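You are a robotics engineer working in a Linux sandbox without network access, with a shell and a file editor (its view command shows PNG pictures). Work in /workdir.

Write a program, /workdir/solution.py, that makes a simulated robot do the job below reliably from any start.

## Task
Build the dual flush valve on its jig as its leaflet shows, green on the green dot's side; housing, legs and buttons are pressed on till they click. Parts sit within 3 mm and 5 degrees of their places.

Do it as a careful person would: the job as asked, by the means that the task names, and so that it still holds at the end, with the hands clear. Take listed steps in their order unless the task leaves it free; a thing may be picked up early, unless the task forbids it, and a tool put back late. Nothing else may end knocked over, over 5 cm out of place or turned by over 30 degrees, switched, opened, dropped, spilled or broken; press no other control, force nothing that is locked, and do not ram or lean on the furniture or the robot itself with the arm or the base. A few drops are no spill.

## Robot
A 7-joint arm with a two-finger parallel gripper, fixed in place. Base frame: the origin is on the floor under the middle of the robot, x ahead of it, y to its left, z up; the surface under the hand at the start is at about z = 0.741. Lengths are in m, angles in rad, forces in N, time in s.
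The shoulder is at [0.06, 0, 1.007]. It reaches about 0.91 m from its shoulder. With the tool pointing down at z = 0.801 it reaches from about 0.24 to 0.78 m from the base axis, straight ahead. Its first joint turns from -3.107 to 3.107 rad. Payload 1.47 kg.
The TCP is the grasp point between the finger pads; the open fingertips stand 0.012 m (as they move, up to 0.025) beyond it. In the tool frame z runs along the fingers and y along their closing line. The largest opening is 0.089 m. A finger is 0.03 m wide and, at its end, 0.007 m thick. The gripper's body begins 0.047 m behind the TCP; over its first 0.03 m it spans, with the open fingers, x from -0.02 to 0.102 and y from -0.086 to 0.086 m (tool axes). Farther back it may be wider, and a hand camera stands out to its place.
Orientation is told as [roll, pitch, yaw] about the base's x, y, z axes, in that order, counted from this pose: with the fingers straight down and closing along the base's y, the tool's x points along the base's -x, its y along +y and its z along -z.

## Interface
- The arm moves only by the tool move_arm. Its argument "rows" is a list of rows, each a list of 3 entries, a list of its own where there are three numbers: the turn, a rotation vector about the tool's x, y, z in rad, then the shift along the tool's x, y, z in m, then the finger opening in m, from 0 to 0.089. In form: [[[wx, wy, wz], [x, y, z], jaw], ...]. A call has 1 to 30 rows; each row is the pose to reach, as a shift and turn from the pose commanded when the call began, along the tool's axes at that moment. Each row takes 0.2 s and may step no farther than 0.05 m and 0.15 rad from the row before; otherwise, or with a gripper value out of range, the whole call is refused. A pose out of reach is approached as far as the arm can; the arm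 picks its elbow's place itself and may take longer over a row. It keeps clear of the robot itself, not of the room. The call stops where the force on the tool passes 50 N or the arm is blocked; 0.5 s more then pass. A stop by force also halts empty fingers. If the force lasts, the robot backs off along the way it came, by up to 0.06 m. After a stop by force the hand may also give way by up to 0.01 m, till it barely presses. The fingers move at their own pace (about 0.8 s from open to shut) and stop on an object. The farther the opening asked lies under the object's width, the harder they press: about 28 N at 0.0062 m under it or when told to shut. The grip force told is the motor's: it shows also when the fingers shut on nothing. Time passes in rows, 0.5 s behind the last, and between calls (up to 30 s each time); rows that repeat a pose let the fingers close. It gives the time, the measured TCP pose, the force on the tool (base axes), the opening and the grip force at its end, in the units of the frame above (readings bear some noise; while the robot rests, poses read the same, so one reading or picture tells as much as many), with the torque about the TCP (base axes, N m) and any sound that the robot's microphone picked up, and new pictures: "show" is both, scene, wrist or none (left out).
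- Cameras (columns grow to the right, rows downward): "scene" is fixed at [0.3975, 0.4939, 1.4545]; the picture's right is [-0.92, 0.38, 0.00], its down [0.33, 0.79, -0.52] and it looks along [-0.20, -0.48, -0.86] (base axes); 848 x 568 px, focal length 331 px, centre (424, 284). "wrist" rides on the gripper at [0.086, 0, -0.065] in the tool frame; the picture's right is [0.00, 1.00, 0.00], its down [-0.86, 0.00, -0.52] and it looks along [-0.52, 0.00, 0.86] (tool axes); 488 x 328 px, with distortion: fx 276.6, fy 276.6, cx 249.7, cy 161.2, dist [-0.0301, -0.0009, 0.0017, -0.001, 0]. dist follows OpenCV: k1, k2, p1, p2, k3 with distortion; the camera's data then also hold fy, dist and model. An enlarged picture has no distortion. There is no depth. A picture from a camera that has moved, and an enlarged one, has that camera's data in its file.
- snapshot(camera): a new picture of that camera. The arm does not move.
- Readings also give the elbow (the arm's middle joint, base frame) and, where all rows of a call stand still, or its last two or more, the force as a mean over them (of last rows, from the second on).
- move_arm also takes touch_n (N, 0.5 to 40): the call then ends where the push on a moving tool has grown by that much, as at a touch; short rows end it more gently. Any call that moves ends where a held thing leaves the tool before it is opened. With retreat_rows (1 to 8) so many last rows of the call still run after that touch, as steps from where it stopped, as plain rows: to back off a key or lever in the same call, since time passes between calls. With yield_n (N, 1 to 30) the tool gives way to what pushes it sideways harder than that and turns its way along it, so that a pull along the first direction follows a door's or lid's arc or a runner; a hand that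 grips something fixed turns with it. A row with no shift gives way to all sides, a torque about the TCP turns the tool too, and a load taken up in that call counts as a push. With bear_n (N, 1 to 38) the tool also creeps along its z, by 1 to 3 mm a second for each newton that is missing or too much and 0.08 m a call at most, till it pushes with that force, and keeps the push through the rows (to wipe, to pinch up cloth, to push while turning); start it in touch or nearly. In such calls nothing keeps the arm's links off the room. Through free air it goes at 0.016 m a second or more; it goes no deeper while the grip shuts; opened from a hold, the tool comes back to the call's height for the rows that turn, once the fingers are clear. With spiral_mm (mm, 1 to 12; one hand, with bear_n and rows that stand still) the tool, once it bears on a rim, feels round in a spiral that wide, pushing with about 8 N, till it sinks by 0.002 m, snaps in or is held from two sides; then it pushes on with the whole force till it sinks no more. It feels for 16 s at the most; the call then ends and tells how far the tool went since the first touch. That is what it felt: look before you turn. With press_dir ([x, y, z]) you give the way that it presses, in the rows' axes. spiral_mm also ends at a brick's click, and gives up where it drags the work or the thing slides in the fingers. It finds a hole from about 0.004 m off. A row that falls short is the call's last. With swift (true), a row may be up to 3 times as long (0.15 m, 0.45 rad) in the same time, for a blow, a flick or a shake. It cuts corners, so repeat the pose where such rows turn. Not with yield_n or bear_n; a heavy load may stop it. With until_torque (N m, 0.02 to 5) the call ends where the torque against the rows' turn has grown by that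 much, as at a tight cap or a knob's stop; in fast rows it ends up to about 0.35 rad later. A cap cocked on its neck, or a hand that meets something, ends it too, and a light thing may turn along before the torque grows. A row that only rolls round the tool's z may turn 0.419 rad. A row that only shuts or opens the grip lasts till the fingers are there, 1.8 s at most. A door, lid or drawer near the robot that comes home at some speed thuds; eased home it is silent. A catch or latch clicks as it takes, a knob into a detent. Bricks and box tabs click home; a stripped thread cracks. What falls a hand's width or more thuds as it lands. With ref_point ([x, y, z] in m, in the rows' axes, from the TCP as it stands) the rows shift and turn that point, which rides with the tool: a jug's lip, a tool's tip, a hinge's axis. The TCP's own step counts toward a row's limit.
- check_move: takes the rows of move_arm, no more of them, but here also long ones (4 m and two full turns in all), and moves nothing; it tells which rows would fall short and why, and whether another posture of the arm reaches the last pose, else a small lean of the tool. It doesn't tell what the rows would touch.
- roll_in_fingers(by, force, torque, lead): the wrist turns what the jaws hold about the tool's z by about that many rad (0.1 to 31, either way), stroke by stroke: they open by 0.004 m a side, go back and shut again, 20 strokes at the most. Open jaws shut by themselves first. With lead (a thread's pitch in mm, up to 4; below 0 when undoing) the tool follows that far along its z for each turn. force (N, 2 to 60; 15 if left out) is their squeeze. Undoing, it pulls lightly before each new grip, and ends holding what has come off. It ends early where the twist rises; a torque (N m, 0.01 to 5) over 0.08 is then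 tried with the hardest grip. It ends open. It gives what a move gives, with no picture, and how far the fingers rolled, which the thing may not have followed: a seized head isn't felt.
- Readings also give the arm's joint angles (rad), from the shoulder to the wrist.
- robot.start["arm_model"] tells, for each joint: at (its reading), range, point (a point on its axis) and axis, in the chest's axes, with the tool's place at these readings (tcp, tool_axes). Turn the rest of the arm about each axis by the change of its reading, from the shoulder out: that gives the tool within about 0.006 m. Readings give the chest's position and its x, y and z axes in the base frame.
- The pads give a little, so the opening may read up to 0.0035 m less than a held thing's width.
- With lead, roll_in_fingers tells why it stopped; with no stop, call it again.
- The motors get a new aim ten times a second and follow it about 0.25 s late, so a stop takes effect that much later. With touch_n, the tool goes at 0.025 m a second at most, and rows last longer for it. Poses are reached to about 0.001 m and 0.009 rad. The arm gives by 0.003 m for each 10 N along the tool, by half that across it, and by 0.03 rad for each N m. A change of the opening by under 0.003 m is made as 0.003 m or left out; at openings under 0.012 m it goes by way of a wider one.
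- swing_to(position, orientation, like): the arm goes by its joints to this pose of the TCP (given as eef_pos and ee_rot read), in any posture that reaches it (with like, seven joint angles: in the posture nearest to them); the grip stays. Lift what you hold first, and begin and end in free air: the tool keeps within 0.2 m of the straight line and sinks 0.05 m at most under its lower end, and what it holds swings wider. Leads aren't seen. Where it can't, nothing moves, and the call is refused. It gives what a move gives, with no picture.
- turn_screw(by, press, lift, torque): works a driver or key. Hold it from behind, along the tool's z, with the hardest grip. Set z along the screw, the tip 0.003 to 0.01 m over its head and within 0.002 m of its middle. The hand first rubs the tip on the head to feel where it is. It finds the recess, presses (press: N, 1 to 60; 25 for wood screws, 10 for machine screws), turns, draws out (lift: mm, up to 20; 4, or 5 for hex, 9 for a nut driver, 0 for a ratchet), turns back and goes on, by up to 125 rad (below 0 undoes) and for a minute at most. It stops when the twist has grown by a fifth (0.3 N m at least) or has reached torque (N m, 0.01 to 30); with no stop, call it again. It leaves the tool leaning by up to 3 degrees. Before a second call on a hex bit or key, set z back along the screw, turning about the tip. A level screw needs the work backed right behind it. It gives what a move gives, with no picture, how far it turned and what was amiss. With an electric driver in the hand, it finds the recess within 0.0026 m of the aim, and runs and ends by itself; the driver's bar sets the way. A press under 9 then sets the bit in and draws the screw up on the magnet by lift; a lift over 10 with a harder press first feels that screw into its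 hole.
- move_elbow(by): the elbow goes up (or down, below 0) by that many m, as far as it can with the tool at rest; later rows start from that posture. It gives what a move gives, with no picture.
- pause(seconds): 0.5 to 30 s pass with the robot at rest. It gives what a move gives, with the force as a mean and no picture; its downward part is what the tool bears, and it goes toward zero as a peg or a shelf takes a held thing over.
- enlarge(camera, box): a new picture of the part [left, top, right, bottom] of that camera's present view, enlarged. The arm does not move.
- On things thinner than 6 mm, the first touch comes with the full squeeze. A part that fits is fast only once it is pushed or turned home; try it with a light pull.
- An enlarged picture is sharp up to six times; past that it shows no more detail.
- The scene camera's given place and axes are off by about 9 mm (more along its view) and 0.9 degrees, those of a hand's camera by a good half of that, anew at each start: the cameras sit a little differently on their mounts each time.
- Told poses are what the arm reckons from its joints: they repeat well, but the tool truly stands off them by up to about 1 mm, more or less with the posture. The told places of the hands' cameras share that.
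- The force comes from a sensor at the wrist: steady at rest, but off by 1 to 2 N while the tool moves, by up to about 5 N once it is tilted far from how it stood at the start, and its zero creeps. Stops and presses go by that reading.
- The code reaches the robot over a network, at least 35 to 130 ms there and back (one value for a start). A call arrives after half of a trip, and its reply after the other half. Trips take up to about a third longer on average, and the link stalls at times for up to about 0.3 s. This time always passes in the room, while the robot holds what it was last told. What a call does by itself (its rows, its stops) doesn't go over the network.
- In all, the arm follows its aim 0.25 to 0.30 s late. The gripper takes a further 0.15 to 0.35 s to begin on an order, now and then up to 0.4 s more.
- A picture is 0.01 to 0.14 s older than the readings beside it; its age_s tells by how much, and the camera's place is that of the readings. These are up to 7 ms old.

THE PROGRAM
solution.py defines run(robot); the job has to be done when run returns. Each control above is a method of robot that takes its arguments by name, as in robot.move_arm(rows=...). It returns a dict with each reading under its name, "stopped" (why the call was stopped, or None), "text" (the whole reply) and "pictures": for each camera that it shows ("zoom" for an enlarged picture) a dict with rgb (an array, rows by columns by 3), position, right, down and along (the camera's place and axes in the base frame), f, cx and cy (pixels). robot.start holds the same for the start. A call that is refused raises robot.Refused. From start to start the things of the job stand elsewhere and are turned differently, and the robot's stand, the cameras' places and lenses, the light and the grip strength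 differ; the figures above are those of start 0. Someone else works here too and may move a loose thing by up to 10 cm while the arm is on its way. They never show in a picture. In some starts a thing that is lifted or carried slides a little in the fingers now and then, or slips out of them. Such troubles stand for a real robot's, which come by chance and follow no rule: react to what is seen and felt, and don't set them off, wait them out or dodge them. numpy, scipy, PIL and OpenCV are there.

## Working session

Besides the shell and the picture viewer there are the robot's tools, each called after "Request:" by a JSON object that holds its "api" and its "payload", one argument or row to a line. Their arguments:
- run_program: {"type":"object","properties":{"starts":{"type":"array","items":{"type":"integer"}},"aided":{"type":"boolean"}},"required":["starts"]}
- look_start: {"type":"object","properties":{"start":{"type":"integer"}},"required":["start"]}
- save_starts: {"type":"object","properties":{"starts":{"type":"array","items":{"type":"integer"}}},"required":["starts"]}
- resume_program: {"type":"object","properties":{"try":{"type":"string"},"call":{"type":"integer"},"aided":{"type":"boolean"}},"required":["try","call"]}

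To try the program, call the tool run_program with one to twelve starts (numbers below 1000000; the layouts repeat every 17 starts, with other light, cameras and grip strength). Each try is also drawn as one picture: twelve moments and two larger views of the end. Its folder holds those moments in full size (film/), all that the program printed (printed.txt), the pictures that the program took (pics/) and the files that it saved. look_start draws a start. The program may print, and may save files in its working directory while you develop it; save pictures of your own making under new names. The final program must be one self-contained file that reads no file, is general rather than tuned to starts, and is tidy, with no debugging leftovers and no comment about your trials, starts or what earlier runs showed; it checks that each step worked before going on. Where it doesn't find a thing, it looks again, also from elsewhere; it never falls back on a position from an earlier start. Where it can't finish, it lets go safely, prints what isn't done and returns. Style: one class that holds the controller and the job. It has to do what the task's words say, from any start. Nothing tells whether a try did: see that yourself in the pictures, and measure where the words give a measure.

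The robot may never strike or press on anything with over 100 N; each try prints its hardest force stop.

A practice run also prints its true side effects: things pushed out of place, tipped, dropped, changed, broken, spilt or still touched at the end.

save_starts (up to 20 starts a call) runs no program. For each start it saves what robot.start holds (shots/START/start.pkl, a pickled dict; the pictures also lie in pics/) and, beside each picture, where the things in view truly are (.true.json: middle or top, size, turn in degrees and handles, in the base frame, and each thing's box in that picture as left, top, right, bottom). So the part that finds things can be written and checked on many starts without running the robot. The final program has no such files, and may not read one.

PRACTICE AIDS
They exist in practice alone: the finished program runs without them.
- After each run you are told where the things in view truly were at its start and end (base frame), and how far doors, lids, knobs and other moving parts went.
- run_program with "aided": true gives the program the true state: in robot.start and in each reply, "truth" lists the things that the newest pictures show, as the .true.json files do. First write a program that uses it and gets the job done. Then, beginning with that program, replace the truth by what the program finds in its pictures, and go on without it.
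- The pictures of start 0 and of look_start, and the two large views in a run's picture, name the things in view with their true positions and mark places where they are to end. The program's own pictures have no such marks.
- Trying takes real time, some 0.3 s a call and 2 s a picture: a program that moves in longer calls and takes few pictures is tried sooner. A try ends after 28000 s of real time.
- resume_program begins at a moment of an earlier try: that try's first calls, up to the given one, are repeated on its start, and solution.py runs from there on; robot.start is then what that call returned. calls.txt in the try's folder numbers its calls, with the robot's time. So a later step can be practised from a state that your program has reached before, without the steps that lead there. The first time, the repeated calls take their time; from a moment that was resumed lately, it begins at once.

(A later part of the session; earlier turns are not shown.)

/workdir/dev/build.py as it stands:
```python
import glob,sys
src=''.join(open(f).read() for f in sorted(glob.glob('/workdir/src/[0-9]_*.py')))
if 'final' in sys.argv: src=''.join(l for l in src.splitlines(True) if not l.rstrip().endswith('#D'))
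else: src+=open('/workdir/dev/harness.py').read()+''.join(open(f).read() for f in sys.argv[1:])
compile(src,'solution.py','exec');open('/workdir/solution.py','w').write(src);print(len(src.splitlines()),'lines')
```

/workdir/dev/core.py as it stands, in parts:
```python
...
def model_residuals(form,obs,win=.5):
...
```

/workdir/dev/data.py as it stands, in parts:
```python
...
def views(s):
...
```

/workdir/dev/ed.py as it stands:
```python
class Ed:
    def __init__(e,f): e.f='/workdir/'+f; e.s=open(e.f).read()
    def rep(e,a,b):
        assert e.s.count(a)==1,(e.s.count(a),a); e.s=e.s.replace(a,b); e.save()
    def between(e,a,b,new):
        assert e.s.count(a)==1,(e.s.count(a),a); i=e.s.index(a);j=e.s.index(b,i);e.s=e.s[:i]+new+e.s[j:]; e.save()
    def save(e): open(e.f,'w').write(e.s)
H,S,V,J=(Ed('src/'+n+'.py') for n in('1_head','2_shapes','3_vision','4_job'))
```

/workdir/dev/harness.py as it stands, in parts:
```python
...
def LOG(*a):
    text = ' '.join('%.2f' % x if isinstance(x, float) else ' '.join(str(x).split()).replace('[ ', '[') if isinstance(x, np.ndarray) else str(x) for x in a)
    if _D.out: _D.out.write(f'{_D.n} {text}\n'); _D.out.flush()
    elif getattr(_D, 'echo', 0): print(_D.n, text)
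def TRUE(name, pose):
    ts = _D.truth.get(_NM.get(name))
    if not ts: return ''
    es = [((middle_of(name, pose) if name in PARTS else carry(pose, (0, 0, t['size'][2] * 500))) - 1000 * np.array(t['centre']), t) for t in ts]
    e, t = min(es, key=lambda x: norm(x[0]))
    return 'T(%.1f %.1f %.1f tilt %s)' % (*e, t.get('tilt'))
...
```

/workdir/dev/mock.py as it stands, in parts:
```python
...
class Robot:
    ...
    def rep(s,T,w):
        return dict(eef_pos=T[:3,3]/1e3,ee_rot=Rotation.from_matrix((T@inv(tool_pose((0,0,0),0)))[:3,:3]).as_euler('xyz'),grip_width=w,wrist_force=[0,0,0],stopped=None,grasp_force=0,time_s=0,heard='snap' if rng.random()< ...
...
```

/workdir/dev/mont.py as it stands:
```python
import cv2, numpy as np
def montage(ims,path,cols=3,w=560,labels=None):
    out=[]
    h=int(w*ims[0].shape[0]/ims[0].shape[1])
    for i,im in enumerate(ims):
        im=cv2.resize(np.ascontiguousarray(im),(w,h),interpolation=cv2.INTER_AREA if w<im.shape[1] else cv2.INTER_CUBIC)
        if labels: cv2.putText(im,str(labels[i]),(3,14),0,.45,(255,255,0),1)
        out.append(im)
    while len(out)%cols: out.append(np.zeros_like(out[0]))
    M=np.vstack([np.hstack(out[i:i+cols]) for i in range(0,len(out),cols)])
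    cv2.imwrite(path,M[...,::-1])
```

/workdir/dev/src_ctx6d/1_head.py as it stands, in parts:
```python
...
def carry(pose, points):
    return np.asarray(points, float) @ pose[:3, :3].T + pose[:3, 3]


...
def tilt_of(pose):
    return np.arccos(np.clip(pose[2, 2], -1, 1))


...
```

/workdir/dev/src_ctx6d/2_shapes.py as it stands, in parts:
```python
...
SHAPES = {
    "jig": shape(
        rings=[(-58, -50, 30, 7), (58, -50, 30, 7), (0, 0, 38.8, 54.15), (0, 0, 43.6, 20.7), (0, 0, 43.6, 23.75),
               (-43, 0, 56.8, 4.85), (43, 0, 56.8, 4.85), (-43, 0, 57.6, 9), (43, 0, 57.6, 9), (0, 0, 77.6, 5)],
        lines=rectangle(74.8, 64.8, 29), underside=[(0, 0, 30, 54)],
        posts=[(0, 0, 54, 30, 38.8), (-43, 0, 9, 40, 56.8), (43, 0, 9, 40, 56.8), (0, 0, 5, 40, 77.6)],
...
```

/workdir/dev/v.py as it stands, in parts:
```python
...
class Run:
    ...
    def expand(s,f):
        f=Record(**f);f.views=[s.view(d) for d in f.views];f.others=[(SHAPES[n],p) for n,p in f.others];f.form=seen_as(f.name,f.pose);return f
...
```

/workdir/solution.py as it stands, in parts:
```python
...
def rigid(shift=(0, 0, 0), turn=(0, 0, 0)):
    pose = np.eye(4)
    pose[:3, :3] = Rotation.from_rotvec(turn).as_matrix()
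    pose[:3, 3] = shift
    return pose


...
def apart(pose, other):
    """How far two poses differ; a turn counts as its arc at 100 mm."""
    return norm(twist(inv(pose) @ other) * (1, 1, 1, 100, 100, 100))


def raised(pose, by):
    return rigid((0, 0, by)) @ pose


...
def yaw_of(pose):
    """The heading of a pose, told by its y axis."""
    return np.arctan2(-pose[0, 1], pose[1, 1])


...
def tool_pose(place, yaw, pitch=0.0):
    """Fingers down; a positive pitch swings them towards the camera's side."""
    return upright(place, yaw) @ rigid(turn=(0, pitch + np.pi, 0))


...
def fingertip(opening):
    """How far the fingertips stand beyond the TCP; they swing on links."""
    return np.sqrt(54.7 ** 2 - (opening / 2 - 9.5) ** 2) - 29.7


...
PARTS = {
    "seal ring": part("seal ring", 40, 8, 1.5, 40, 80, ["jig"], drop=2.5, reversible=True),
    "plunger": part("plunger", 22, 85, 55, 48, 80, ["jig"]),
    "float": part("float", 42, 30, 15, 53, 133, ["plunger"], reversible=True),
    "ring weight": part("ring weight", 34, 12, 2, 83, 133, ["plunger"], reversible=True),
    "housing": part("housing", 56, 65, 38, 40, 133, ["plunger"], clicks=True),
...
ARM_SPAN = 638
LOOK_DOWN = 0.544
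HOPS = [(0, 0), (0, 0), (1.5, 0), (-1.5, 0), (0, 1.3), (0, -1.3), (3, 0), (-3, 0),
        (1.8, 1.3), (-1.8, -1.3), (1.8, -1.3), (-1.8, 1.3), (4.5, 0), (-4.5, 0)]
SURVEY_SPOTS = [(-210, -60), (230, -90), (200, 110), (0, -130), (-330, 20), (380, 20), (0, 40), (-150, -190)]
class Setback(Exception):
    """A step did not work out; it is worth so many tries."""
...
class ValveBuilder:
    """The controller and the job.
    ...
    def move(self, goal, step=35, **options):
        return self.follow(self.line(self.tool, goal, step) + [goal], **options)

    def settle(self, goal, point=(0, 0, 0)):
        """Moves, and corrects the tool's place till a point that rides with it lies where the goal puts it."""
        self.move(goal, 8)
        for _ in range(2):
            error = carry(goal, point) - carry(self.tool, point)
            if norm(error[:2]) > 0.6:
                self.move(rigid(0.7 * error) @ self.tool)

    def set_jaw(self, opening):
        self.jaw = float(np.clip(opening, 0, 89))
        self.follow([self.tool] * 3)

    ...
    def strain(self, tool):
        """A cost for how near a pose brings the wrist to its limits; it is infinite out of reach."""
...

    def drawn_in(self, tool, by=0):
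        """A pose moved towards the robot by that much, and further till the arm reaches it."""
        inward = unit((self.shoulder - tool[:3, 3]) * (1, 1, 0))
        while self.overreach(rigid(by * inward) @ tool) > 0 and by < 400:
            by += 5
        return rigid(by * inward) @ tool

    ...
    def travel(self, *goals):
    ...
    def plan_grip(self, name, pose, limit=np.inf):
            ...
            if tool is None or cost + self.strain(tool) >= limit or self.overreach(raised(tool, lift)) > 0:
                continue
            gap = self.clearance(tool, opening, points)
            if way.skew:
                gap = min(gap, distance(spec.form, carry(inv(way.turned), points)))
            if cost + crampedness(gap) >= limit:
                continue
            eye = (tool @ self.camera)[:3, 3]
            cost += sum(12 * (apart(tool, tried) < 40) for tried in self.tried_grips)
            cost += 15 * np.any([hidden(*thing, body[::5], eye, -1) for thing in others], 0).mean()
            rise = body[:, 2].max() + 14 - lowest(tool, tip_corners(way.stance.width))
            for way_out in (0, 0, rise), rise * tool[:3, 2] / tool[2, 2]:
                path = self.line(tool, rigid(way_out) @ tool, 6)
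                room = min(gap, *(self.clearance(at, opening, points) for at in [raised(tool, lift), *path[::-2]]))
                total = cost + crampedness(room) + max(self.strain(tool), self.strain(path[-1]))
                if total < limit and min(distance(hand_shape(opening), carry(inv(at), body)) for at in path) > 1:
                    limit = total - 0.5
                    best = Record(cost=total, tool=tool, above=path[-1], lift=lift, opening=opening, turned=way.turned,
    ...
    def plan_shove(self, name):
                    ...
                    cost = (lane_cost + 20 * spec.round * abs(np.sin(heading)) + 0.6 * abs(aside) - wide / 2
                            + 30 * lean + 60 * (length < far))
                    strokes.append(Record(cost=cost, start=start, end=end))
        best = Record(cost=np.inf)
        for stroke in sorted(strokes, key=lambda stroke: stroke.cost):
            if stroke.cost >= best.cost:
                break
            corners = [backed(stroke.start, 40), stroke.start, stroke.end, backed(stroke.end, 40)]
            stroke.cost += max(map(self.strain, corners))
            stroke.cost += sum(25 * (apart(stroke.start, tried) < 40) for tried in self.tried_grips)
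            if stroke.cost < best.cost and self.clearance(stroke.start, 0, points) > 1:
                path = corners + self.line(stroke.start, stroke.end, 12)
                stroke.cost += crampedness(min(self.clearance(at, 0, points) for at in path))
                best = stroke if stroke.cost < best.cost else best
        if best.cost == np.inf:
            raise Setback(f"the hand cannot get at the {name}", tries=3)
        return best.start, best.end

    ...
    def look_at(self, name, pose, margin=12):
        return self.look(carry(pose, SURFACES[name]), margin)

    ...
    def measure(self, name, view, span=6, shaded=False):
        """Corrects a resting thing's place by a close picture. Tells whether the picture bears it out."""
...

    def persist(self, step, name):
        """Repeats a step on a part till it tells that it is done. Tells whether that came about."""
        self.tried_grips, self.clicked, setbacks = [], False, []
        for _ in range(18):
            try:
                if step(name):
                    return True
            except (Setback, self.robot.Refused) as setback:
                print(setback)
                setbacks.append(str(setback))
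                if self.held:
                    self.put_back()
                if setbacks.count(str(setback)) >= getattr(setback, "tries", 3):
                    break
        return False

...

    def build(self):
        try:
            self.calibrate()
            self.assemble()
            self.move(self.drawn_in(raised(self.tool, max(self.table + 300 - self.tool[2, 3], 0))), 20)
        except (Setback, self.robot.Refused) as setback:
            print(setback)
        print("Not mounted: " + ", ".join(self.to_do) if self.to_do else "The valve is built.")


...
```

```bash
cd /workdir && sed -n 1,215p src/3_vision.py
```

```text
# ---------------------------------------------------------------- vision

def make_view(picture):
    """A distortion-free picture with the camera's told pose; `pose` takes the calibrated one."""
    told = rigid(1000 * np.asarray(picture["position"]))
    told[:3, :3] = Rotation.from_matrix(np.c_[picture["right"], picture["down"], picture["along"]]).as_matrix()
    rgb = cv2.GaussianBlur(picture["rgb"].astype(np.float32), (0, 0), 0.7)
    image = 20 * np.sqrt(rgb + 10)
    grain = np.percentile(norm(np.diff(image, axis=1), axis=2), 40)
    return Record(rgb=rgb, image=image, grain=max(grain, 0.6), told=told, pose=told, f=picture["f"],
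                  centre=np.array([picture["cx"], picture["cy"]]) - 0.5, blockers=[])


def stitch(pictures):
    """Joins enlarged pictures that were taken from one place."""
    f = pictures[0]["f"]
    lows = np.array([(-p["cx"] / p["f"], -p["cy"] / p["f"]) for p in pictures]) * f
    sizes = np.array([np.array(p["rgb"].shape[1::-1]) / p["f"] for p in pictures]) * f
    size = tuple(((lows + sizes).max(0) - lows.min(0)).astype(int))
    total = 1e-6
    for picture, low in zip(pictures, lows):
        scale, rgb = f / picture["f"], picture["rgb"]
        weight = np.outer(np.bartlett(rgb.shape[0]), np.bartlett(rgb.shape[1]))[..., None]
        placing = np.c_[scale * np.eye(2), low - lows.min(0) + (scale - 1) / 2]
        total = total + cv2.warpAffine(np.dstack([rgb * weight, weight]), placing, size)
    cx, cy = -lows.min(0)
    return {**pictures[0], "rgb": total[..., :3] / total[..., 3:], "cx": cx, "cy": cy}


def project(view, points):
    local = carry(inv(view.pose), points)
    return local[..., :2] / np.maximum(local[..., 2:], 1) * view.f + view.centre


def in_picture(view, points):
    pixels = project(view, points)
    return ((pixels > 3) & (pixels < np.array(view.rgb.shape[1::-1]) - 4)).all(-1)


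def sample(image, pixels):
    return cv2.remap(image, pixels.astype(np.float32), None, cv2.INTER_CUBIC, borderMode=cv2.BORDER_REPLICATE)


def edge_points(form, eye=None, pitch=1.5):
    """Points and tangents of a shape's edges; given an eye, also of its flanks' outline."""
    points, tangents, lines = [], [], list(form.lines)
    for x, y, z, radius in form.rings:
        ring = circle(x, y, z, radius, max(24, int(2 * np.pi * radius / pitch)))
        points.append(ring)
        tangents.append(np.cross((0, 0, 1), ring - (x, y, z)) / radius)
    counts = [max(3, int(norm(np.subtract(*line)) / pitch)) for line in lines]
    for x, y, radius, low, high in form.posts if eye is not None and form.flank else ():
        away = np.hypot(eye[0] - x, eye[1] - y)
        if high - low > 10 and away > radius + 10:
            for sign in (-1, 1):
                angle = np.arctan2(eye[1] - y, eye[0] - x) + sign * np.arccos(radius / away)
                at = (x + radius * np.cos(angle), y + radius * np.sin(angle))
                lines.append(((*at, low), (*at, high)))
                counts.append(int(min(high - low, form.flank + radius) / pitch))
    for (start, end), count in zip(np.array(lines, float), counts):
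        points.append(np.linspace(start, end, count + 2)[1:-1])
        tangents.append(np.tile(unit(end - start), (count, 1)))
    return np.vstack(points), np.vstack(tangents)


def hidden(form, pose, points, eye, margin):
    """Which points lie behind or in a shape's body, grown by margin, as seen from the eye (or one eye each)."""
    points, eye = carry(inv(pose), points), carry(inv(pose), eye)
    rays = eye - points + 1e-9
    result = np.zeros(len(points), bool)
    for low, high in form.boxes:
        cuts = np.sort([(np.subtract(low, margin) - points) / rays, (np.add(high, margin) - points) / rays], axis=0)
        result |= np.maximum(cuts[0].max(1), 0) < np.minimum(cuts[1].min(1), 1)
    for x, y, radius, low, high in form.posts:
        offsets, flat = points[:, :2] - (x, y), (rays[:, :2] ** 2).sum(1)
        middle = -(offsets * rays[:, :2]).sum(1) / flat
        half = np.sqrt(np.maximum(middle ** 2 - ((offsets ** 2).sum(1) - (radius + margin) ** 2) / flat, 0))
        cuts = np.sort((np.array([[low - margin], [high + margin]]) - points[:, 2]) / rays[:, 2], axis=0)
        result |= np.maximum(np.maximum(cuts[0], middle - half), 0) < np.minimum(np.minimum(cuts[1], middle + half), 1)
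    return result


def in_sight(view, points, others=()):
    seen = in_picture(view, points)
    for form, pose in [*view.blockers, *others]:
        seen &= ~hidden(form, pose, points, view.pose[:3, 3], 1.0)
    return seen


def edge_profiles(view, form, pose, reach, others=()):
    """The picture's contrast across each visible edge point, out to reach on either side."""
    eye = view.pose[:3, 3]
    points, tangents = edge_points(form, carry(inv(pose), eye))
    points, tangents = carry(pose, points), tangents @ pose[:3, :3].T
    facing = ~hidden(form, pose, points, eye, -0.3)
    seen = facing & in_sight(view, points, others)
    if seen.sum() < 8:
        return None
    points, tangents = points[seen], tangents[seen]
    normals = unit(np.cross(tangents, points - eye))
    pixel = np.median((points - eye) @ view.pose[:3, 2]) / view.f
    count = int(2 * reach / pixel) + 6
    offsets = np.arange(-count, count + 1) * pixel / 2
    across = points[:, None] + offsets[:, None] * normals[:, None]
    strips = sum(sample(view.image, project(view, across + step * pixel * tangents[:, None])) for step in (-1, 0, 1))
    contrast = norm(strips[:, 2:] - strips[:, :-2], axis=2) / (3 * view.grain)
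    return Record(points=points, normals=normals, offsets=offsets[1:-1], contrast=contrast, pixel=pixel,
                  share=seen.sum() / facing.sum())


def nearest_edges(profiles, window):
    """For each edge point: the offset of the likeliest edge in the picture, and the trust in it."""
    before, peak, after = profiles.contrast[:, :-2], profiles.contrast[:, 1:-1], profiles.contrast[:, 2:]
    offsets = profiles.offsets[1:-1] + profiles.pixel / 4 * np.clip(
        (after - before) / np.maximum(2 * peak - before - after, 1e-6), -1, 1)
    window = max(window, 0.8 * profiles.pixel)
    trust = ((peak >= before) & (peak > after)) * peak ** 2 / (peak ** 2 + 12) * np.exp(-(offsets / window) ** 2 / 2)
    best = np.arange(len(trust)), trust.argmax(1)
    return offsets[best], trust[best]


def leverage(profiles, frame):
    """How far each edge point moves across its edge for each shift and turn of the frame."""
    points, normals = carry(inv(frame), profiles.points), profiles.normals @ frame[:3, :3]
    return np.c_[normals, np.cross(points, normals)]


def nudged(pose, frame, change):
    return frame @ rigid(change[:3], change[3:]) @ inv(frame) @ pose


def coarse_change(view, form, pose, frame, spans, others):
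    """The change of pose within +-spans at which the edges meet the most contrast."""
    first = edge_profiles(view, form, pose, 0, others)
    if first is None:
        return np.zeros(6)
    levers = leverage(first, frame)
    profiles = edge_profiles(view, form, pose, (np.abs(levers) @ spans).max(), others)
    counts = np.minimum(np.abs(levers).max(0) * spans / max(0.35, 0.7 * first.pixel), 14).astype(int)
    changes = np.array(list(product(*(np.arange(-n, n + 1) / max(n, 1) * s for n, s in zip(counts, spans)))))
    strength = ndimage.gaussian_filter1d(profiles.contrast / (profiles.contrast + 8), 0.4 / first.pixel, axis=1)
    scores = np.zeros(len(changes))
    for lever, row in zip(levers, strength):
        scores += row[np.rint(changes @ lever * 2 / first.pixel).astype(int) + len(row) // 2]
    return changes[np.argmax(scores * (1 - 0.03 * ((changes / (spans + 1e-9)) ** 2).sum(1)))]


def fit(views, form, pose, spans, spreads, frame=None, others=(), windows=(0.8, 0.6, 0.4, 0.3, 0.3)):
    """Fits a shape to pictures.

    The search covers +-spans and is then refined, held to the first guess by the spreads; both are
    shifts and turns of the frame. Gives the pose, the share of the visible edges that the pictures
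    bear out (support), the share of the edges that is visible, and the count of their points.
    """
    frame = pose if frame is None else frame
    total = coarse_change(views[0], form, pose, frame, np.array(spans, float), others)
    prior = np.diag(1 / np.maximum(spreads, 1e-5) ** 2)
    found = trusts = []
    for window in windows:
        moved, moved_frame = nudged(pose, frame, total), nudged(frame, frame, total)
        found = [p for p in (edge_profiles(view, form, moved, 2 * window, others) for view in views) if p]
        if not found:
            return Record(pose=pose, support=0.0, share=0.0, count=0)
        normal, right, trusts = prior.copy(), -prior @ total, []
        for profiles in found:
            offsets, trust = nearest_edges(profiles, window)
            levers = leverage(profiles, moved_frame)
            weighted = levers.T * trust / (0.2 + profiles.pixel) ** 2
            normal += weighted @ levers
            right += weighted @ offsets
            trusts.append(trust)
        total = total + np.linalg.solve(normal, right)
    trust = np.concatenate(trusts)
    return Record(pose=nudged(pose, frame, total), support=trust.mean(), share=max(p.share for p in found),
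                  count=len(trust))


def spot_colours(view, points, others=()):
    points = points[in_sight(view, points, others)]
    return sample(view.rgb, project(view, points)[None])[0] + 4 if len(points) else None


def has_colour(rgb, colour, white):
    red, green, blue = np.moveaxis(np.log(np.maximum(rgb, 1) / white), -1, 0)
    return np.all([(low <= tint) & (tint <= high)
                   for tint, (low, high) in zip((red - green, blue - green), COLOURS[colour])], axis=0)


def colours_agree(view, form, pose, white, others=()):
    """Whether a shape's spots have their colours; with no white given, its own white spots set the balance."""
    if white is None:
        white = np.median(sample(view.rgb, project(view, carry(pose, form.spots["white"]))[None])[0] + 4, axis=0)
    seen = {colour: spot_colours(view, carry(pose, points), others) for colour, points in form.spots.items()}
    return all(rgb is None or has_colour(rgb, colour, white).mean() >= 0.5 for colour, rgb in seen.items())


def edge_field(image, faint):
    """An image's edges as complex numbers with twice the gradient's angle, and a size that levels off at 1."""
    field = ((np.gradient(image, axis=1) + 1j * np.gradient(image, axis=0)) ** 2).sum(2)
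    return field / (np.abs(field) + faint ** 2)


def proposals(view, form, foot, yaws, count, cell=1.25):
    """Likely upright poses of a shape at a given height: its level edges are correlated with the picture."""
    rows, columns = view.rgb.shape[:2]
    corners = np.c_[(np.array(list(product((0, columns), (0, rows)))) - view.centre) / view.f, np.ones(4)]
    rays, eye = corners @ view.pose[:3, :3].T, view.pose[:3, 3]
    ground = upright((*eye[:2], foot), np.arctan2(view.pose[1, 0], view.pose[0, 0]))
    seen = np.clip(carry(inv(ground), eye + rays * (foot - eye[2]) / np.minimum(rays[:, 2:], -0.1)), -480, 480)
    axes = [low + cell * np.arange(fft.next_fast_len(int((high - low) / cell) + 2))
            for low, high in zip(seen.min(0)[:2], seen.max(0)[:2])]
    x, y = np.meshgrid(*axes)
    points, tangents = edge_points(form, pitch=cell)
    points, tangents = points[points[:, 2] > 2], tangents[points[:, 2] > 2]
    levels, spectra = np.round(points[:, 2] / 4), {}
```

```bash
cd /workdir/dev && cat > bz2.py <<'E'
from v import *
import os
obs=[]
for d in sorted(glob.glob('/workdir/runs/019*')+glob.glob('/workdir/runs/020*')):
    r=Run(os.path.basename(d))
    for f in r.fits:
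        if f['name']=='bezel' and len(f['views'])==1 and f['support']>.6 and tilt_of(f['pose'])<.02:
            f=r.expand(f);obs.append((f.views[0],f.pose,f.others))
print(len(obs))
for s in(-1,1):
    o=[x for x in obs if np.sign(carry(inv(x[1]),x[0].pose[:3,3])[0])==s];print(s,len(o))
    model_residuals(SHAPES['bezel'],o,.7)
E
python3 bz2.py
```

```text
Traceback (most recent call last):
  File "/workdir/dev/bz2.py", line 1, in <module>
    from v import *
  File "/workdir/dev/v.py", line 1, in <module>
    from core import *
  File "/workdir/dev/core.py", line 2, in <module>
    exec(compile(''.join(open(f).read() for f in sorted(glob.glob('/workdir/src/[0-9]_*.py'))+['/workdir/dev/harness.py']),'/workdir/solution.py','exec'))
    ~~~~^^^^^^^^^^^^^^^^^^^^^^^^^^^^^^^^^^^^^^^^^^^^^^^^^^^^^^^^^^^^^^^^^^^^^^^^^^^^^^^^^^^^^^^^^^^^^^^^^^^^^^^^^^^^^^^^^^^^^^^^^^^^^^^^^^^^^^^^^^^^^^^^^^
  File "/workdir/solution.py", line 12, in <module>
    from scipy import fft, ndimage
  File "/workdir/dev/bz2.py", line 4, in <module>
    for d in sorted(glob.glob('/workdir/runs/019*')+glob.glob('/workdir/runs/020*')):
                    ^^^^
NameError: name 'glob' is not defined. Did you forget to import 'glob'?
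```

```bash
cd /workdir/dev && mv bz2.py bezres.py && rm -f __pycache__/bz2* && python3 bezres.py
```

```text
52
-1 35
(-18, 0, 13, 14.5) -> [-18.1   -0.01  13.16  14.45] w 0.93 rms 0.20
(18, 0, 13, 11) -> [17.82  0.01 13.32 10.81] w 0.92 rms 0.19
(-18, 0, 3, 4.6) -> [-17.77  -0.     3.     4.75] w 0.92 rms 0.17
(18, 0, 3, 3.6) -> [18.65  0.01  2.66  3.58] w 0.51 rms 0.33
[-37 -19  13  37 -19  13] shift [-0.    0.09  0.06] w 0.96 rms 0.13
[ 37 -19  13  37  19  13] shift [-1.21 -0.    0.44] w 0.77 rms 0.29
[ 37  19  13 -37  19  13] shift [ 0.    0.01 -0.48] w 0.94 rms 0.14
[-37  19  13 -37 -19  13] shift [ 0.17 -0.   -0.43] w 0.98 rms 0.08
1 17
(-18, 0, 13, 14.5) -> [-17.88  -0.03  12.89  14.48] w 0.85 rms 0.24
(18, 0, 13, 11) -> [18.48 -0.   13.29 10.89] w 0.86 rms 0.22
(-18, 0, 3, 4.6) -> [-17.5   -0.05   3.41   4.54] w 0.80 rms 0.30
(18, 0, 3, 3.6) -> [18.2   0.02  3.28  3.64] w 0.87 rms 0.28
[-37 -19  13  37 -19  13] shift [-0.    0.08 -0.23] w 0.93 rms 0.11
[ 37 -19  13  37  19  13] shift [-0.07 -0.    0.39] w 0.81 rms 0.23
[ 37  19  13 -37  19  13] shift [-0.   -0.05 -0.29] w 0.93 rms 0.13
[-37  19  13 -37 -19  13] shift [-0.5   0.   -0.22] w 0.84 rms 0.10
```

```bash
cd /workdir/dev && python3 - <<'E'
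from ed import *
J.rep('''            cost += sum(12 * (apart(tool, tried) < 40) for tried in self.tried_grips)
''','''            cost += 12 * self.times_tried(tool)
''')
J.rep('''            stroke.cost += max(map(self.strain, corners))
            stroke.cost += sum(25 * (apart(stroke.start, tried) < 40) for tried in self.tried_grips)
''','''            stroke.cost += max(map(self.strain, corners)) + 25 * self.times_tried(stroke.start)
''')
J.rep('''    def drawn_in(self, tool, by=0):
''','''    def times_tried(self, tool):
        return sum(apart(tool, tried) < 40 for tried in self.tried_grips)

    def drawn_in(self, tool, by=0):
''')
J.rep('''    def persist(self, step, name):
''','''    def centre(self, name):
        """Checks the bezel or a button, and moves it back if it has shifted in its play. Tells if it is in place."""
        spec, seat = PARTS[name], self.places["jig"] @ PARTS[name].seat
        place = carry(seat, (0, 0, spec.hold + 1 + fingertip(spec.width)))
        grip = min((tool_pose(place, yaw_of(seat) + side) for side in (0, np.pi)),
                   key=lambda tool: self.strain(tool) + apart(tool, self.tool) / 100 + 5 * self.times_tried(tool))
        self.jaw = spec.width + 14
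        self.travel(raised(grip, 40))
        if not self.measure(name, self.look_at(name, seat), 3):
            self.tried_grips.append(grip)
            raise Setback(f"the {name} does not seem to sit right", tries=3)
        offset = (self.places[name] - seat)[:3, 3] * (1, 1, 0)
        LOG("NOTE centre", name, offset @ seat[:3, :3], TRUE(name, seat))  #D
        if norm(offset) < OFF_CENTRE:
            return True
        if self.move(rigid(offset) @ grip, 4.5, touch_n=4):
            self.set_jaw(spec.width - 14)
            self.settle(raised(grip, (self.tool - grip)[2, 3]))
            LOG("  centred", self.opening, self.force @ seat[:3, :3], (self.tool - grip)[:3, 3] @ seat[:3, :3])  #D
            self.set_jaw(spec.width + 14)
        self.move(raised(self.tool, 40), 7)
        raise Setback(f"the {name} had shifted in its play", tries=4)

    def persist(self, step, name):
''')
J.rep('''LOOK_DOWN = 0.544
''','''LOOK_DOWN = 0.544
OFF_CENTRE = 1.6
''')
J.rep('''            else:
                return

    def build(self):
''','''            else:
                return
        to_do += [name for name in ("bezel", "green button", "blue button") if not self.persist(self.centre, name)]

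    def build(self):
''')
J.rep('"Not mounted: "','"Not in place: "')
E
cat > exp5.py <<'E'

# experiment: push the top parts off before they are centred
_centre = ValveBuilder.centre
def _centre_exp(self, name):
    if not getattr(self, '_pushed', 0):
        self._pushed = 1
        rng = np.random.default_rng(int(self.places['jig'][0, 3] * 1000))
        for victim in ('green button', 'blue button', 'bezel'):
            spec, seat = PARTS[victim], self.places['jig'] @ PARTS[victim].seat
            place = carry(seat, (0, 0, spec.hold + 1 + fingertip(spec.width)))
            grip = min((tool_pose(place, yaw_of(seat) + side) for side in (0, np.pi)), key=lambda tool: self.strain(tool) + rng.random())
            self.jaw = spec.width + 14; self.travel(raised(grip, 40)); self.move(grip, 4.5, touch_n=4); self.set_jaw(spec.width - 14)
            a = rng.random() * 6.28; d = 3 * np.array([np.cos(a), np.sin(a), 0])
            self.move(rigid(d) @ self.tool); LOG('NOTE pushed', victim, d @ seat[:3, :3], self.force @ seat[:3, :3])
            self.set_jaw(spec.width + 14); self.move(raised(self.tool, 40), 7)
            LOG('NOTE result', [self.persist(self.centre, n) for n in ('bezel', 'green button', 'blue button')])
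    return _centre(self, name)
ValveBuilder.centre = _centre_exp
E
cat mock.py | head -60; python3 build.py exp5.py
```

```text
# kinematic mock with stubbed vision: only catches crashes in the job logic.  usage: mock.py [script]
import core,sys,pickle
from core import *
sys.argv,args=sys.argv[:1],sys.argv[1:]
LOG0=core.LOG
from t9 import world
from v import Run
core.LOG=lambda *a: a[0][:4] in('SETB','NOTE') and print(*[x for x in a if isinstance(x,str)][:2],end='; ')
W=world(1);r=Run('013_start1');st=dict(r.calls[0][2]);st['pictures']={'wrist':{**st['pictures']['wrist'],'rgb':cv2.imdecode(st['pictures']['wrist']['rgb'],1)}};pic=r.pic(3) if r.calls[3][0]=='enlarge' else r.pic([c[0] for c in r.calls].index('enlarge'))
B=[];init=ValveBuilder.__init__
def __init__(s,robot): init(s,robot);B.append(s)
ValveBuilder.__init__=__init__
rng=np.random.default_rng(0)
class Robot:
    start=st
    class Refused(Exception): pass
    def rep(s,T,w):
        return dict(eef_pos=T[:3,3]/1e3,ee_rot=Rotation.from_matrix((T@inv(tool_pose((0,0,0),0)))[:3,:3]).as_euler('xyz'),grip_width=w,wrist_force=[0,0,0],stopped=None,grasp_force=0,time_s=0,heard='snap' if rng.random()<.1 and (NC[0] or len(B[0].to_do)>2) else None,**{'joint angles':[0,0,rng.choice([0,0,0,.6,2]),0,0,0,-wrap(lean_and_yaw(T)[1]-B[0].azimuth(T)-np.pi)]})
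    def move_arm(s,rows,**k):
        P=[np.eye(4)]+[rigid(np.array(x[1])*1e3,x[0]) for x in rows];assert 0<len(rows)<=30
        for a,b in zip(P,P[1:]): d=twist(inv(a)@b);assert norm(d[:3])<=50 and norm(d[3:])<=.15,d
        f=sys._getframe();w=rows[-1][2]
        while f and f.f_code.co_name!='pick': f=f.f_back
        if B[0].held: w=B[0].held.opening/1e3
        elif f: w=max(w,f.f_locals['grip'].stance.width/1e3-.001)
        return s.rep(B[0].tool@P[-1],w)
    def move_elbow(s,by): return s.rep(B[0].tool,B[0].opening/1e3)
    def swing_to(s,position,orientation,like):
        o=s.rep(B[0].tool,B[0].opening/1e3);assert np.allclose(o['ee_rot'],orientation);return o
    def pause(s,seconds): return s.move_elbow(0)
    def enlarge(s,**k): return dict(pictures=dict(zoom=pic))
def calibrate(s): s.places.update(jig=W.places['jig'],bench=W.places['jig']);s.table=W.table;s.white=np.ones(3)*200;s.jaw=89;s.move(tool_pose(carry(W.places['jig'],(0,0,250)),yaw_of(W.places['jig'])))
def spot(s,name,views):
    s.places[name]=W.places[name]
    if name=='block': s.places.update({n:W.places[n] for n in PARTS if PARTS[n].peg and n not in s.mounted|s.fallen})
ValveBuilder.calibrate=calibrate;ValveBuilder.spot=spot
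core.find_leaflet=lambda *a:Record(pose=W.places['leaflet'])
core.fit=lambda views,form,pose,*a,**k:Record(pose=pose,support=.9 if rng.random()>.03 else .1,share=1,count=9)
F={}
def ff(name,*a):
    f=sys._getframe(1)
    if f.f_code.co_name=='search':
        S=list(stances(name));p=W.places['jig']@upright((rng.uniform(-180,-160),rng.uniform(-110,-90),0),rng.choice([0,1.57,1]))@(S[1] if PARTS[name].peg else rng.choice(S)).pose@inv(PARTS[name].middle);F[name]=raised(p,W.table-lowest(p,SURFACES[name]))
    return Record(pose=F[name],merit=1,support=1,share=1)
core.find_fallen=ff
insp=ValveBuilder.inspect
def inspect(s,name,*a,**k):
    if name in s.places: F[name]=laid_flat(name,s.places[name],W.table)
    return insp(s,name,*a,**k)
core.in_picture=lambda v,p:np.ones(np.shape(p)[:-1],bool)
NC=[0]
tk=ValveBuilder.take_off
def take_off(s,n):
    NC[0]=1;print('TAKE OFF',n);return tk(s,n)
ValveBuilder.take_off=take_off
ValveBuilder.inspect=inspect
for a in args: exec(open(a).read(),core.__dict__)
core._run(core._Spy(Robot()));print('calls',len(core._D.calls))
1839 lines
```

```bash
cd /workdir/dev && sed 's/^NC=\[0\]/NC=[1]/' mock.py > mock1.py && time python3 mock1.py exp5.py 2>&1 | tail -8 | cut -c1-900
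```

```text
NOTE swing; the seal ring is no longer where it was
SETBACK; NOTE pushed green button; NOTE centre bezel; NOTE centre green button; NOTE centre blue button; NOTE result; NOTE pushed blue button; NOTE centre bezel; NOTE centre green button; NOTE centre blue button; NOTE result; NOTE pushed bezel; NOTE centre bezel; NOTE centre green button; NOTE centre blue button; NOTE result; NOTE centre bezel; NOTE centre green button; NOTE centre blue button; The valve is built.
calls 316
real	0m19.705s
user	0m19.602s
sys	0m0.164s
```

Request:
{"api": "run_program", "payload": {
  "starts": [123,114,51,52,53,54],
  "aided": true
}}

```text
start 123: the program ran to its end; ended at 834 s after 475 calls; force stops 0; side effects: none; picture: runs/022_start123/film.png
truly, at the start (base frame, m): seal ring middle [0.136, 0.359, 0.753], turned 134.0 degrees; plunger tube middle [0.237, 0.467, 0.791], turned -84.0 degrees; yellow float middle [0.17, 0.602, 0.764], turned -60.0 degrees; ring weight middle [0.062, 0.571, 0.755], turned 141.0 degrees; black bridge middle [0.459, 0.186, 0.757], turned -163.0 degrees; green push rod middle [0.596, 0.286, 0.79], turned -39.0 degrees; blue push rod middle [0.632, 0.257, 0.79], turned -39.0 degrees; button bezel middle [0.283, 0.244, 0.755], turned -86.0 degrees; valve housing middle [0.099, 0.435, 0.781], turned 60.0 degrees; bridge leg middle [0.524, 0.344, 0.817], turned -39.0 degrees; bridge leg middle [0.56, 0.315, 0.817], turned -39.0 degrees; large flush button middle [0.474, 0.08, 0.761], turned 125.0 degrees; small flush button middle [0.593, 0.466, 0.761], turned 135.0 degrees; valve base middle [0.373, 0.385, 0.789], turned -43.0 degrees; leaflet middle [0.364, 0.646, 0.881], turned -42.0 degrees; brown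 spares box right front ear middle [-0.04, 0.587, 0.75], turned to -0.0 degrees (shut 90.0, open 0.0)
truly, at the end (base frame, m): black bridge middle [0.372, 0.385, 0.902], turned -43.0 degrees; button bezel middle [0.372, 0.386, 0.916], turned -43.0 degrees; valve housing middle [0.373, 0.385, 0.821], turned 17.0 degrees; bridge leg middle [0.342, 0.414, 0.852], turned 153.0 degrees; bridge leg middle [0.405, 0.356, 0.852], turned 152.0 degrees; large flush button middle [0.36, 0.399, 0.929], turned 160.0 degrees; small flush button middle [0.386, 0.374, 0.929], turned -144.0 degrees; valve base middle [0.373, 0.385, 0.789], turned -43.0 degrees; bench vice screw bar middle [0.642, 0.441, 0.915], turned to 0.0 degrees (shut 0.0, open 200.0); leaflet middle [0.364, 0.646, 0.881], turned -42.0 degrees; bench vice jaw middle [0.693, 0.496, 0.939], slid to 0.0 (shut 0.0, open 0.08); drilled block middle [0.578, 0.3, 0.76], turned -39.0 degrees
truly, parts that move: brown spares box right front ear turns from 90 (shut) to 0 (open) degrees: -0 at the start, -0 to -0 on the way, -0 at the end; brown spares box right side turns from 90 (shut) to 0 (open) degrees: -0 at the start, -0 to -0 on the way, -0 at the end; bench vice screw bar turns from 0 (shut) to 200 (open) degrees: 0 at the start, 0 to 0 on the way, 0 at the end; bench vice jaw slides from 0 (shut) to 80 (open) mm: 0 at the start, 0 to 0 on the way, 0 at the end; brown spares box right back ear turns from 90 (shut) to 0 (open) degrees: 0 at the start, 0 to 0 on the way, 0 at the end; brown spares box right lid wing turns from 90 (shut) to 0 (open) degrees: 0 at the start, 0 to 0 on the way, 0 at the end
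the bridge is no longer where it was
the bezel had shifted in its play
the green button had shifted in its play
the blue button had shifted in its play
the blue button had shifted in its play
the blue button had shifted in its play
the bezel had shifted in its play
the blue button had shifted in its play
the green button had shifted in its play
the green button had shifted in its play
the green button had shifted in its play
the blue button had shifted in its play
the blue button had shifted in its play
The valve is built.

start 114: the program ran to its end; ended at 736 s after 421 calls; force stops 0; side effects: none; picture: runs/022_start114/film.png
truly, at the start (base frame, m): seal ring middle [0.273, 0.529, 0.748], turned 65.0 degrees; plunger tube middle [0.282, 0.27, 0.787], turned -61.0 degrees; yellow float middle [0.183, 0.528, 0.759], turned 74.0 degrees; ring weight middle [0.199, 0.342, 0.75], turned 110.0 degrees; black bridge middle [0.776, 0.286, 0.752], turned -4.0 degrees; green push rod middle [0.552, 0.259, 0.786], turned -73.0 degrees; blue push rod middle [0.565, 0.215, 0.786], turned -73.0 degrees; button bezel middle [0.331, 0.198, 0.751], turned 41.0 degrees; valve housing middle [0.119, 0.425, 0.777], turned -163.0 degrees; bridge leg middle [0.526, 0.347, 0.812], turned -73.0 degrees; bridge leg middle [0.539, 0.303, 0.812], turned -73.0 degrees; large flush button middle [0.653, 0.4, 0.757], turned -26.0 degrees; small flush button middle [0.214, 0.411, 0.757], turned -110.0 degrees; valve base middle [0.373, 0.382, 0.784], turned -41.0 degrees; leaflet middle [0.391, 0.635, 0.877], turned -40.0 degrees; brown spares box right front ear middle [-0.046, 0.572, 0.746], turned to -0.0 degrees (shut 90.0, open 0.0)
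truly, at the end (base frame, m): black bridge middle [0.374, 0.382, 0.898], turned -41.0 degrees; button bezel middle [0.373, 0.383, 0.912], turned -41.0 degrees; valve housing middle [0.373, 0.382, 0.817], turned 171.0 degrees; bridge leg middle [0.341, 0.41, 0.848], turned -56.0 degrees; bridge leg middle [0.405, 0.354, 0.848], turned -56.0 degrees; large flush button middle [0.36, 0.394, 0.925], turned -144.0 degrees; small flush button middle [0.386, 0.37, 0.925], turned -125.0 degrees; valve base middle [0.373, 0.382, 0.784], turned -41.0 degrees; bench vice screw bar middle [0.64, 0.445, 0.91], turned to 0.0 degrees (shut 0.0, open 200.0); leaflet middle [0.391, 0.635, 0.877], turned -40.0 degrees; drilled block middle [0.545, 0.281, 0.756], turned -73.0 degrees; bench vice jaw middle [0.689, 0.502, 0.934], slid to 0.0 (shut 0.0, open 0.08)
truly, parts that move: brown spares box right front ear turns from 90 (shut) to 0 (open) degrees: -0 at the start, -0 to -0 on the way, -0 at the end; bench vice screw bar turns from 0 (shut) to 200 (open) degrees: 0 at the start, 0 to 0 on the way, 0 at the end; bench vice jaw slides from 0 (shut) to 80 (open) mm: 0 at the start, 0 to 0 on the way, 0 at the end; brown spares box right side turns from 90 (shut) to 0 (open) degrees: -0 at the start, -0 to -0 on the way, -0 at the end
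the bezel had shifted in its play
the bezel had shifted in its play
the bezel had shifted in its play
the blue button had shifted in its play
The valve is built.

start 51: the program ran to its end; ended at 679 s after 380 calls; force stops 0; side effects: none; picture: runs/022_start51/film.png
truly, at the start (base frame, m): seal ring middle [0.032, 0.496, 0.746], turned -77.0 degrees; plunger tube middle [0.207, 0.304, 0.785], turned 24.0 degrees; yellow float middle [0.149, 0.533, 0.757], turned -125.0 degrees; ring weight middle [0.194, 0.383, 0.748], turned -28.0 degrees; black bridge middle [0.666, 0.422, 0.75], turned -21.0 degrees; green push rod middle [0.53, 0.339, 0.784], turned -47.0 degrees; blue push rod middle [0.561, 0.305, 0.784], turned -47.0 degrees; button bezel middle [0.417, 0.298, 0.749], turned 146.0 degrees; valve housing middle [0.24, 0.585, 0.775], turned -54.0 degrees; bridge leg middle [0.467, 0.406, 0.81], turned -47.0 degrees; bridge leg middle [0.499, 0.372, 0.81], turned -47.0 degrees; large flush button middle [0.515, 0.507, 0.754], turned 168.0 degrees; small flush button middle [0.285, 0.366, 0.754], turned 104.0 degrees; drilled block middle [0.514, 0.356, 0.754], turned -47.0 degrees; valve insert middle [0.653, 0.098, 0.765], turned -41.0 degrees; valve base middle [0.334, 0.458, 0.782], turned -41.0 degrees
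truly, at the end (base frame, m): black bridge middle [0.334, 0.458, 0.895], turned -41.0 degrees; button bezel middle [0.334, 0.458, 0.91], turned -41.0 degrees; valve housing middle [0.334, 0.458, 0.815], turned -71.0 degrees; bridge leg middle [0.301, 0.486, 0.845], turned -40.0 degrees; bridge leg middle [0.366, 0.43, 0.845], turned -41.0 degrees; large flush button middle [0.32, 0.47, 0.922], turned 10.0 degrees; small flush button middle [0.347, 0.446, 0.922], turned -143.0 degrees; valve base middle [0.334, 0.458, 0.782], turned -41.0 degrees; bench vice screw bar middle [0.601, 0.522, 0.908], turned to 0.0 degrees (shut 0.0, open 200.0); leaflet middle [0.35, 0.707, 0.875], turned -41.0 degrees; drilled block middle [0.514, 0.355, 0.754], turned -47.0 degrees; bench vice jaw middle [0.649, 0.578, 0.932], slid to 0.0 (shut 0.0, open 0.08)
truly, parts that move: bench vice screw bar turns from 0 (shut) to 200 (open) degrees: 0 at the start, 0 to 0 on the way, 0 at the end; bench vice jaw slides from 0 (shut) to 80 (open) mm: 0 at the start, 0 to 0 on the way, 0 at the end
the bezel had shifted in its play
the blue button had shifted in its play
the bezel had shifted in its play
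The valve is built.

start 52: the program ran to its end; ended at 785 s after 466 calls; force stops 0; side effects: none; picture: runs/022_start52/film.png
truly, at the start (base frame, m): seal ring middle [0.256, 0.439, 0.752], turned 172.0 degrees; plunger tube middle [0.098, 0.585, 0.791], turned 162.0 degrees; yellow float middle [0.216, 0.653, 0.763], turned 2.0 degrees; ring weight middle [0.396, 0.355, 0.754], turned -111.0 degrees; black bridge middle [0.488, 0.211, 0.756], turned 13.0 degrees; green push rod middle [0.607, 0.273, 0.79], turned -54.0 degrees; blue push rod middle [0.634, 0.235, 0.79], turned -54.0 degrees; button bezel middle [0.314, 0.311, 0.755], turned -13.0 degrees; valve housing middle [0.305, 0.568, 0.781], turned 33.0 degrees; bridge leg middle [0.554, 0.348, 0.816], turned -54.0 degrees; bridge leg middle [0.581, 0.31, 0.816], turned -54.0 degrees; large flush button middle [0.785, 0.343, 0.76], turned 123.0 degrees; small flush button middle [0.59, 0.402, 0.76], turned -73.0 degrees; valve base middle [0.452, 0.468, 0.788], turned -43.0 degrees
truly, at the end (base frame, m): black bridge middle [0.452, 0.467, 0.901], turned -44.0 degrees; button bezel middle [0.452, 0.468, 0.916], turned -42.0 degrees; valve housing middle [0.452, 0.468, 0.821], turned 8.0 degrees; bridge leg middle [0.42, 0.497, 0.851], turned -51.0 degrees; large flush button middle [0.439, 0.477, 0.928], turned -157.0 degrees; small flush button middle [0.466, 0.455, 0.928], turned 109.0 degrees; valve base middle [0.452, 0.468, 0.788], turned -43.0 degrees; bench vice screw bar middle [0.721, 0.521, 0.914], turned to 0.0 degrees (shut 0.0, open 200.0); bench vice jaw middle [0.772, 0.575, 0.938], slid to 0.0 (shut 0.0, open 0.08); leaflet middle [0.451,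 0.736, 0.881], turned -45.0 degrees; drilled block middle [0.594, 0.292, 0.76], turned -54.0 degrees
truly, parts that move: bench vice screw bar turns from 0 (shut) to 200 (open) degrees: 0 at the start, 0 to 0 on the way, 0 at the end; bench vice jaw slides from 0 (shut) to 80 (open) mm: 0 at the start, 0 to 0 on the way, 0 at the end; brown spares box right front ear turns from 90 (shut) to 0 (open) degrees: -0 at the start, -0 to -0 on the way, -0 at the end; brown spares box right side turns from 90 (shut) to 0 (open) degrees: -0 at the start, -0 to -0 on the way, -0 at the end; brown spares box wall top turns from 90 (shut) to 0 (open) degrees: -0 at the start, -0 to -0 on the way, -0 at the end; brown spares box right back ear turns from 90 (shut) to 0 (open) degrees: 0 at the start, 0 to 0 on the way, 0 at the end
the float is no longer where it was
the green button had shifted in its play
the green button had shifted in its play
the green button had shifted in its play
the green button had shifted in its play
the green button had shifted in its play
the green button had shifted in its play
the blue button had shifted in its play
the green button had shifted in its play
the blue button had shifted in its play
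the green button had shifted in its play
the green button had shifted in its play
the blue button had shifted in its play
The valve is built.

start 53: the program ran to its end; ended at 1032 s after 600 calls; force stops 0; side effects: none; picture: runs/022_start53/film.png
truly, at the start (base frame, m): seal ring middle [0.204, 0.457, 0.752], turned -168.0 degrees; plunger tube middle [0.341, 0.632, 0.791], turned -173.0 degrees; yellow float middle [0.292, 0.536, 0.763], turned 168.0 degrees; ring weight middle [0.398, 0.289, 0.754], turned 7.0 degrees; black bridge middle [0.683, 0.437, 0.756], turned 146.0 degrees; green push rod middle [0.634, 0.309, 0.79], turned -43.0 degrees; blue push rod middle [0.667, 0.278, 0.79], turned -43.0 degrees; button bezel middle [0.324, 0.397, 0.755], turned -29.0 degrees; valve housing middle [0.217, 0.682, 0.781], turned -28.0 degrees; bridge leg middle [0.567, 0.372, 0.816], turned -43.0 degrees; bridge leg middle [0.6, 0.341, 0.816], turned -43.0 degrees; large flush button middle [0.536, 0.219, 0.76], turned 53.0 degrees; small flush button middle [0.332, 0.314, 0.76], turned 109.0 degrees; brown spares box right front ear middle [0.01, 0.679, 0.75], turned to -0.0 degrees (shut 90.0, open 0.0); valve base middle [0.429, 0.488, 0.788], turned -41.0 degrees
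truly, at the end (base frame, m): plunger tube middle [0.429, 0.488, 0.839], turned 163.0 degrees; black bridge middle [0.429, 0.487, 0.901], turned -41.0 degrees; button bezel middle [0.428, 0.488, 0.916], turned -39.0 degrees; valve housing middle [0.429, 0.488, 0.821], turned -69.0 degrees; bridge leg middle [0.397, 0.516, 0.851], turned 153.0 degrees; bridge leg middle [0.461, 0.459, 0.851], turned -7.0 degrees; large flush button middle [0.413, 0.497, 0.928], turned 80.0 degrees; small flush button middle [0.442, 0.477, 0.928], turned -70.0 degrees; valve base middle [0.429, 0.488, 0.788], turned -41.0 degrees; bench vice screw bar middle [0.696, 0.55, 0.914], turned to 0.0 degrees (shut 0.0, open 200.0); leaflet middle [0.474, 0.711, 0.881], turned -39.0 degrees; bench vice jaw middle [0.745, 0.607, 0.938], slid to 0.0 (shut 0.0, open 0.08); drilled block middle [0.618, 0.325, 0.76], turned -43.0 degrees
truly, parts that move: brown spares box right front ear turns from 90 (shut) to 0 (open) degrees: -0 at the start, -0 to -0 on the way, -0 at the end; brown spares box right side turns from 90 (shut) to 0 (open) degrees: -0 at the start, -0 to -0 on the way, -0 at the end; bench vice screw bar turns from 0 (shut) to 200 (open) degrees: 0 at the start, 0 to 0 on the way, 0 at the end; bench vice jaw slides from 0 (shut) to 80 (open) mm: 0 at the start, 0 to 0 on the way, 0 at the end; brown spares box right back ear turns from 90 (shut) to 0 (open) degrees: 0 at the start, 0 to 0 on the way, 0 at the end; brown spares box front wall turns from 90 (shut) to 0 (open) degrees: -0 at the start, -0 to -0 on the way, -0 at the end
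the housing slipped out of the fingers
the second leg slipped out of the fingers
the bridge is no longer where it was
the green button had shifted in its play
the green button had shifted in its play
the bezel had shifted in its play
the green button had shifted in its play
the green button had shifted in its play
the green button had shifted in its play
the green button had shifted in its play
the blue button had shifted in its play
the blue button had shifted in its play
the green button had shifted in its play
the green button had shifted in its play
the green button had shifted in its play
the green button had shifted in its play
the blue button had shifted in its play
Not in place: green button

start 54: the program ran to its end; ended at 713 s after 405 calls; force stops 0; side effects: none; picture: runs/022_start54/film.png
truly, at the start (base frame, m): seal ring middle [0.247, 0.532, 0.741], turned -172.0 degrees; plunger tube middle [0.32, 0.587, 0.779], turned 121.0 degrees; yellow float middle [0.165, 0.481, 0.752], turned -19.0 degrees; ring weight middle [0.326, 0.351, 0.743], turned 152.0 degrees; black bridge middle [0.291, 0.264, 0.745], turned 147.0 degrees; green push rod middle [0.637, 0.367, 0.778], turned -44.0 degrees; blue push rod middle [0.67, 0.335, 0.778], turned -44.0 degrees; button bezel middle [0.49, 0.237, 0.743], turned -161.0 degrees; valve housing middle [0.138, 0.63, 0.769], turned -26.0 degrees; bridge leg middle [0.57, 0.43, 0.805], turned -44.0 degrees; bridge leg middle [0.603, 0.399, 0.805], turned -44.0 degrees; large flush button middle [0.381, 0.28, 0.749], turned -120.0 degrees; small flush button middle [0.493, 0.147, 0.749], turned 113.0 degrees
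truly, at the end (base frame, m): plunger tube middle [0.419, 0.423, 0.827], turned 91.0 degrees; black bridge middle [0.419, 0.423, 0.89], turned -49.0 degrees; button bezel middle [0.419, 0.423, 0.904], turned -49.0 degrees; valve housing middle [0.419, 0.423, 0.809], turned -72.0 degrees; bridge leg middle [0.391, 0.455, 0.84], turned -48.0 degrees; bridge leg middle [0.447, 0.39, 0.84], turned 146.0 degrees; large flush button middle [0.408, 0.437, 0.917], turned 56.0 degrees; small flush button middle [0.431, 0.408, 0.917], turned -41.0 degrees; valve base middle [0.419, 0.423, 0.777], turned -49.0 degrees; bench vice screw bar middle [0.692, 0.448, 0.903], turned to 0.0 degrees (shut 0.0, open 200.0); leaflet middle [0.439, 0.68, 0.869], turned -47.0 degrees; drilled block middle [0.62, 0.383, 0.748], turned -44.0 degrees; bench vice jaw middle [0.749, 0.497, 0.927], slid to 0.0 (shut 0.0, open 0.08)
truly, parts that move: brown spares box right front ear turns from 90 (shut) to 0 (open) degrees: -0 at the start, -0 to -0 on the way, -0 at the end; brown spares box right side turns from 90 (shut) to 0 (open) degrees: -0 at the start, -0 to -0 on the way, -0 at the end; bench vice screw bar turns from 0 (shut) to 200 (open) degrees: 0 at the start, 0 to 0 on the way, 0 at the end; bench vice jaw slides from 0 (shut) to 80 (open) mm: 0 at the start, 0 to 0 on the way, 0 at the end; brown spares box right back ear turns from 90 (shut) to 0 (open) degrees: 0 at the start, 0 to 0 on the way, 0 at the end
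the seal ring is no longer where it was
the bezel had shifted in its play
the green button had shifted in its play
the green button had shifted in its play
the bezel had shifted in its play
The valve is built.
```

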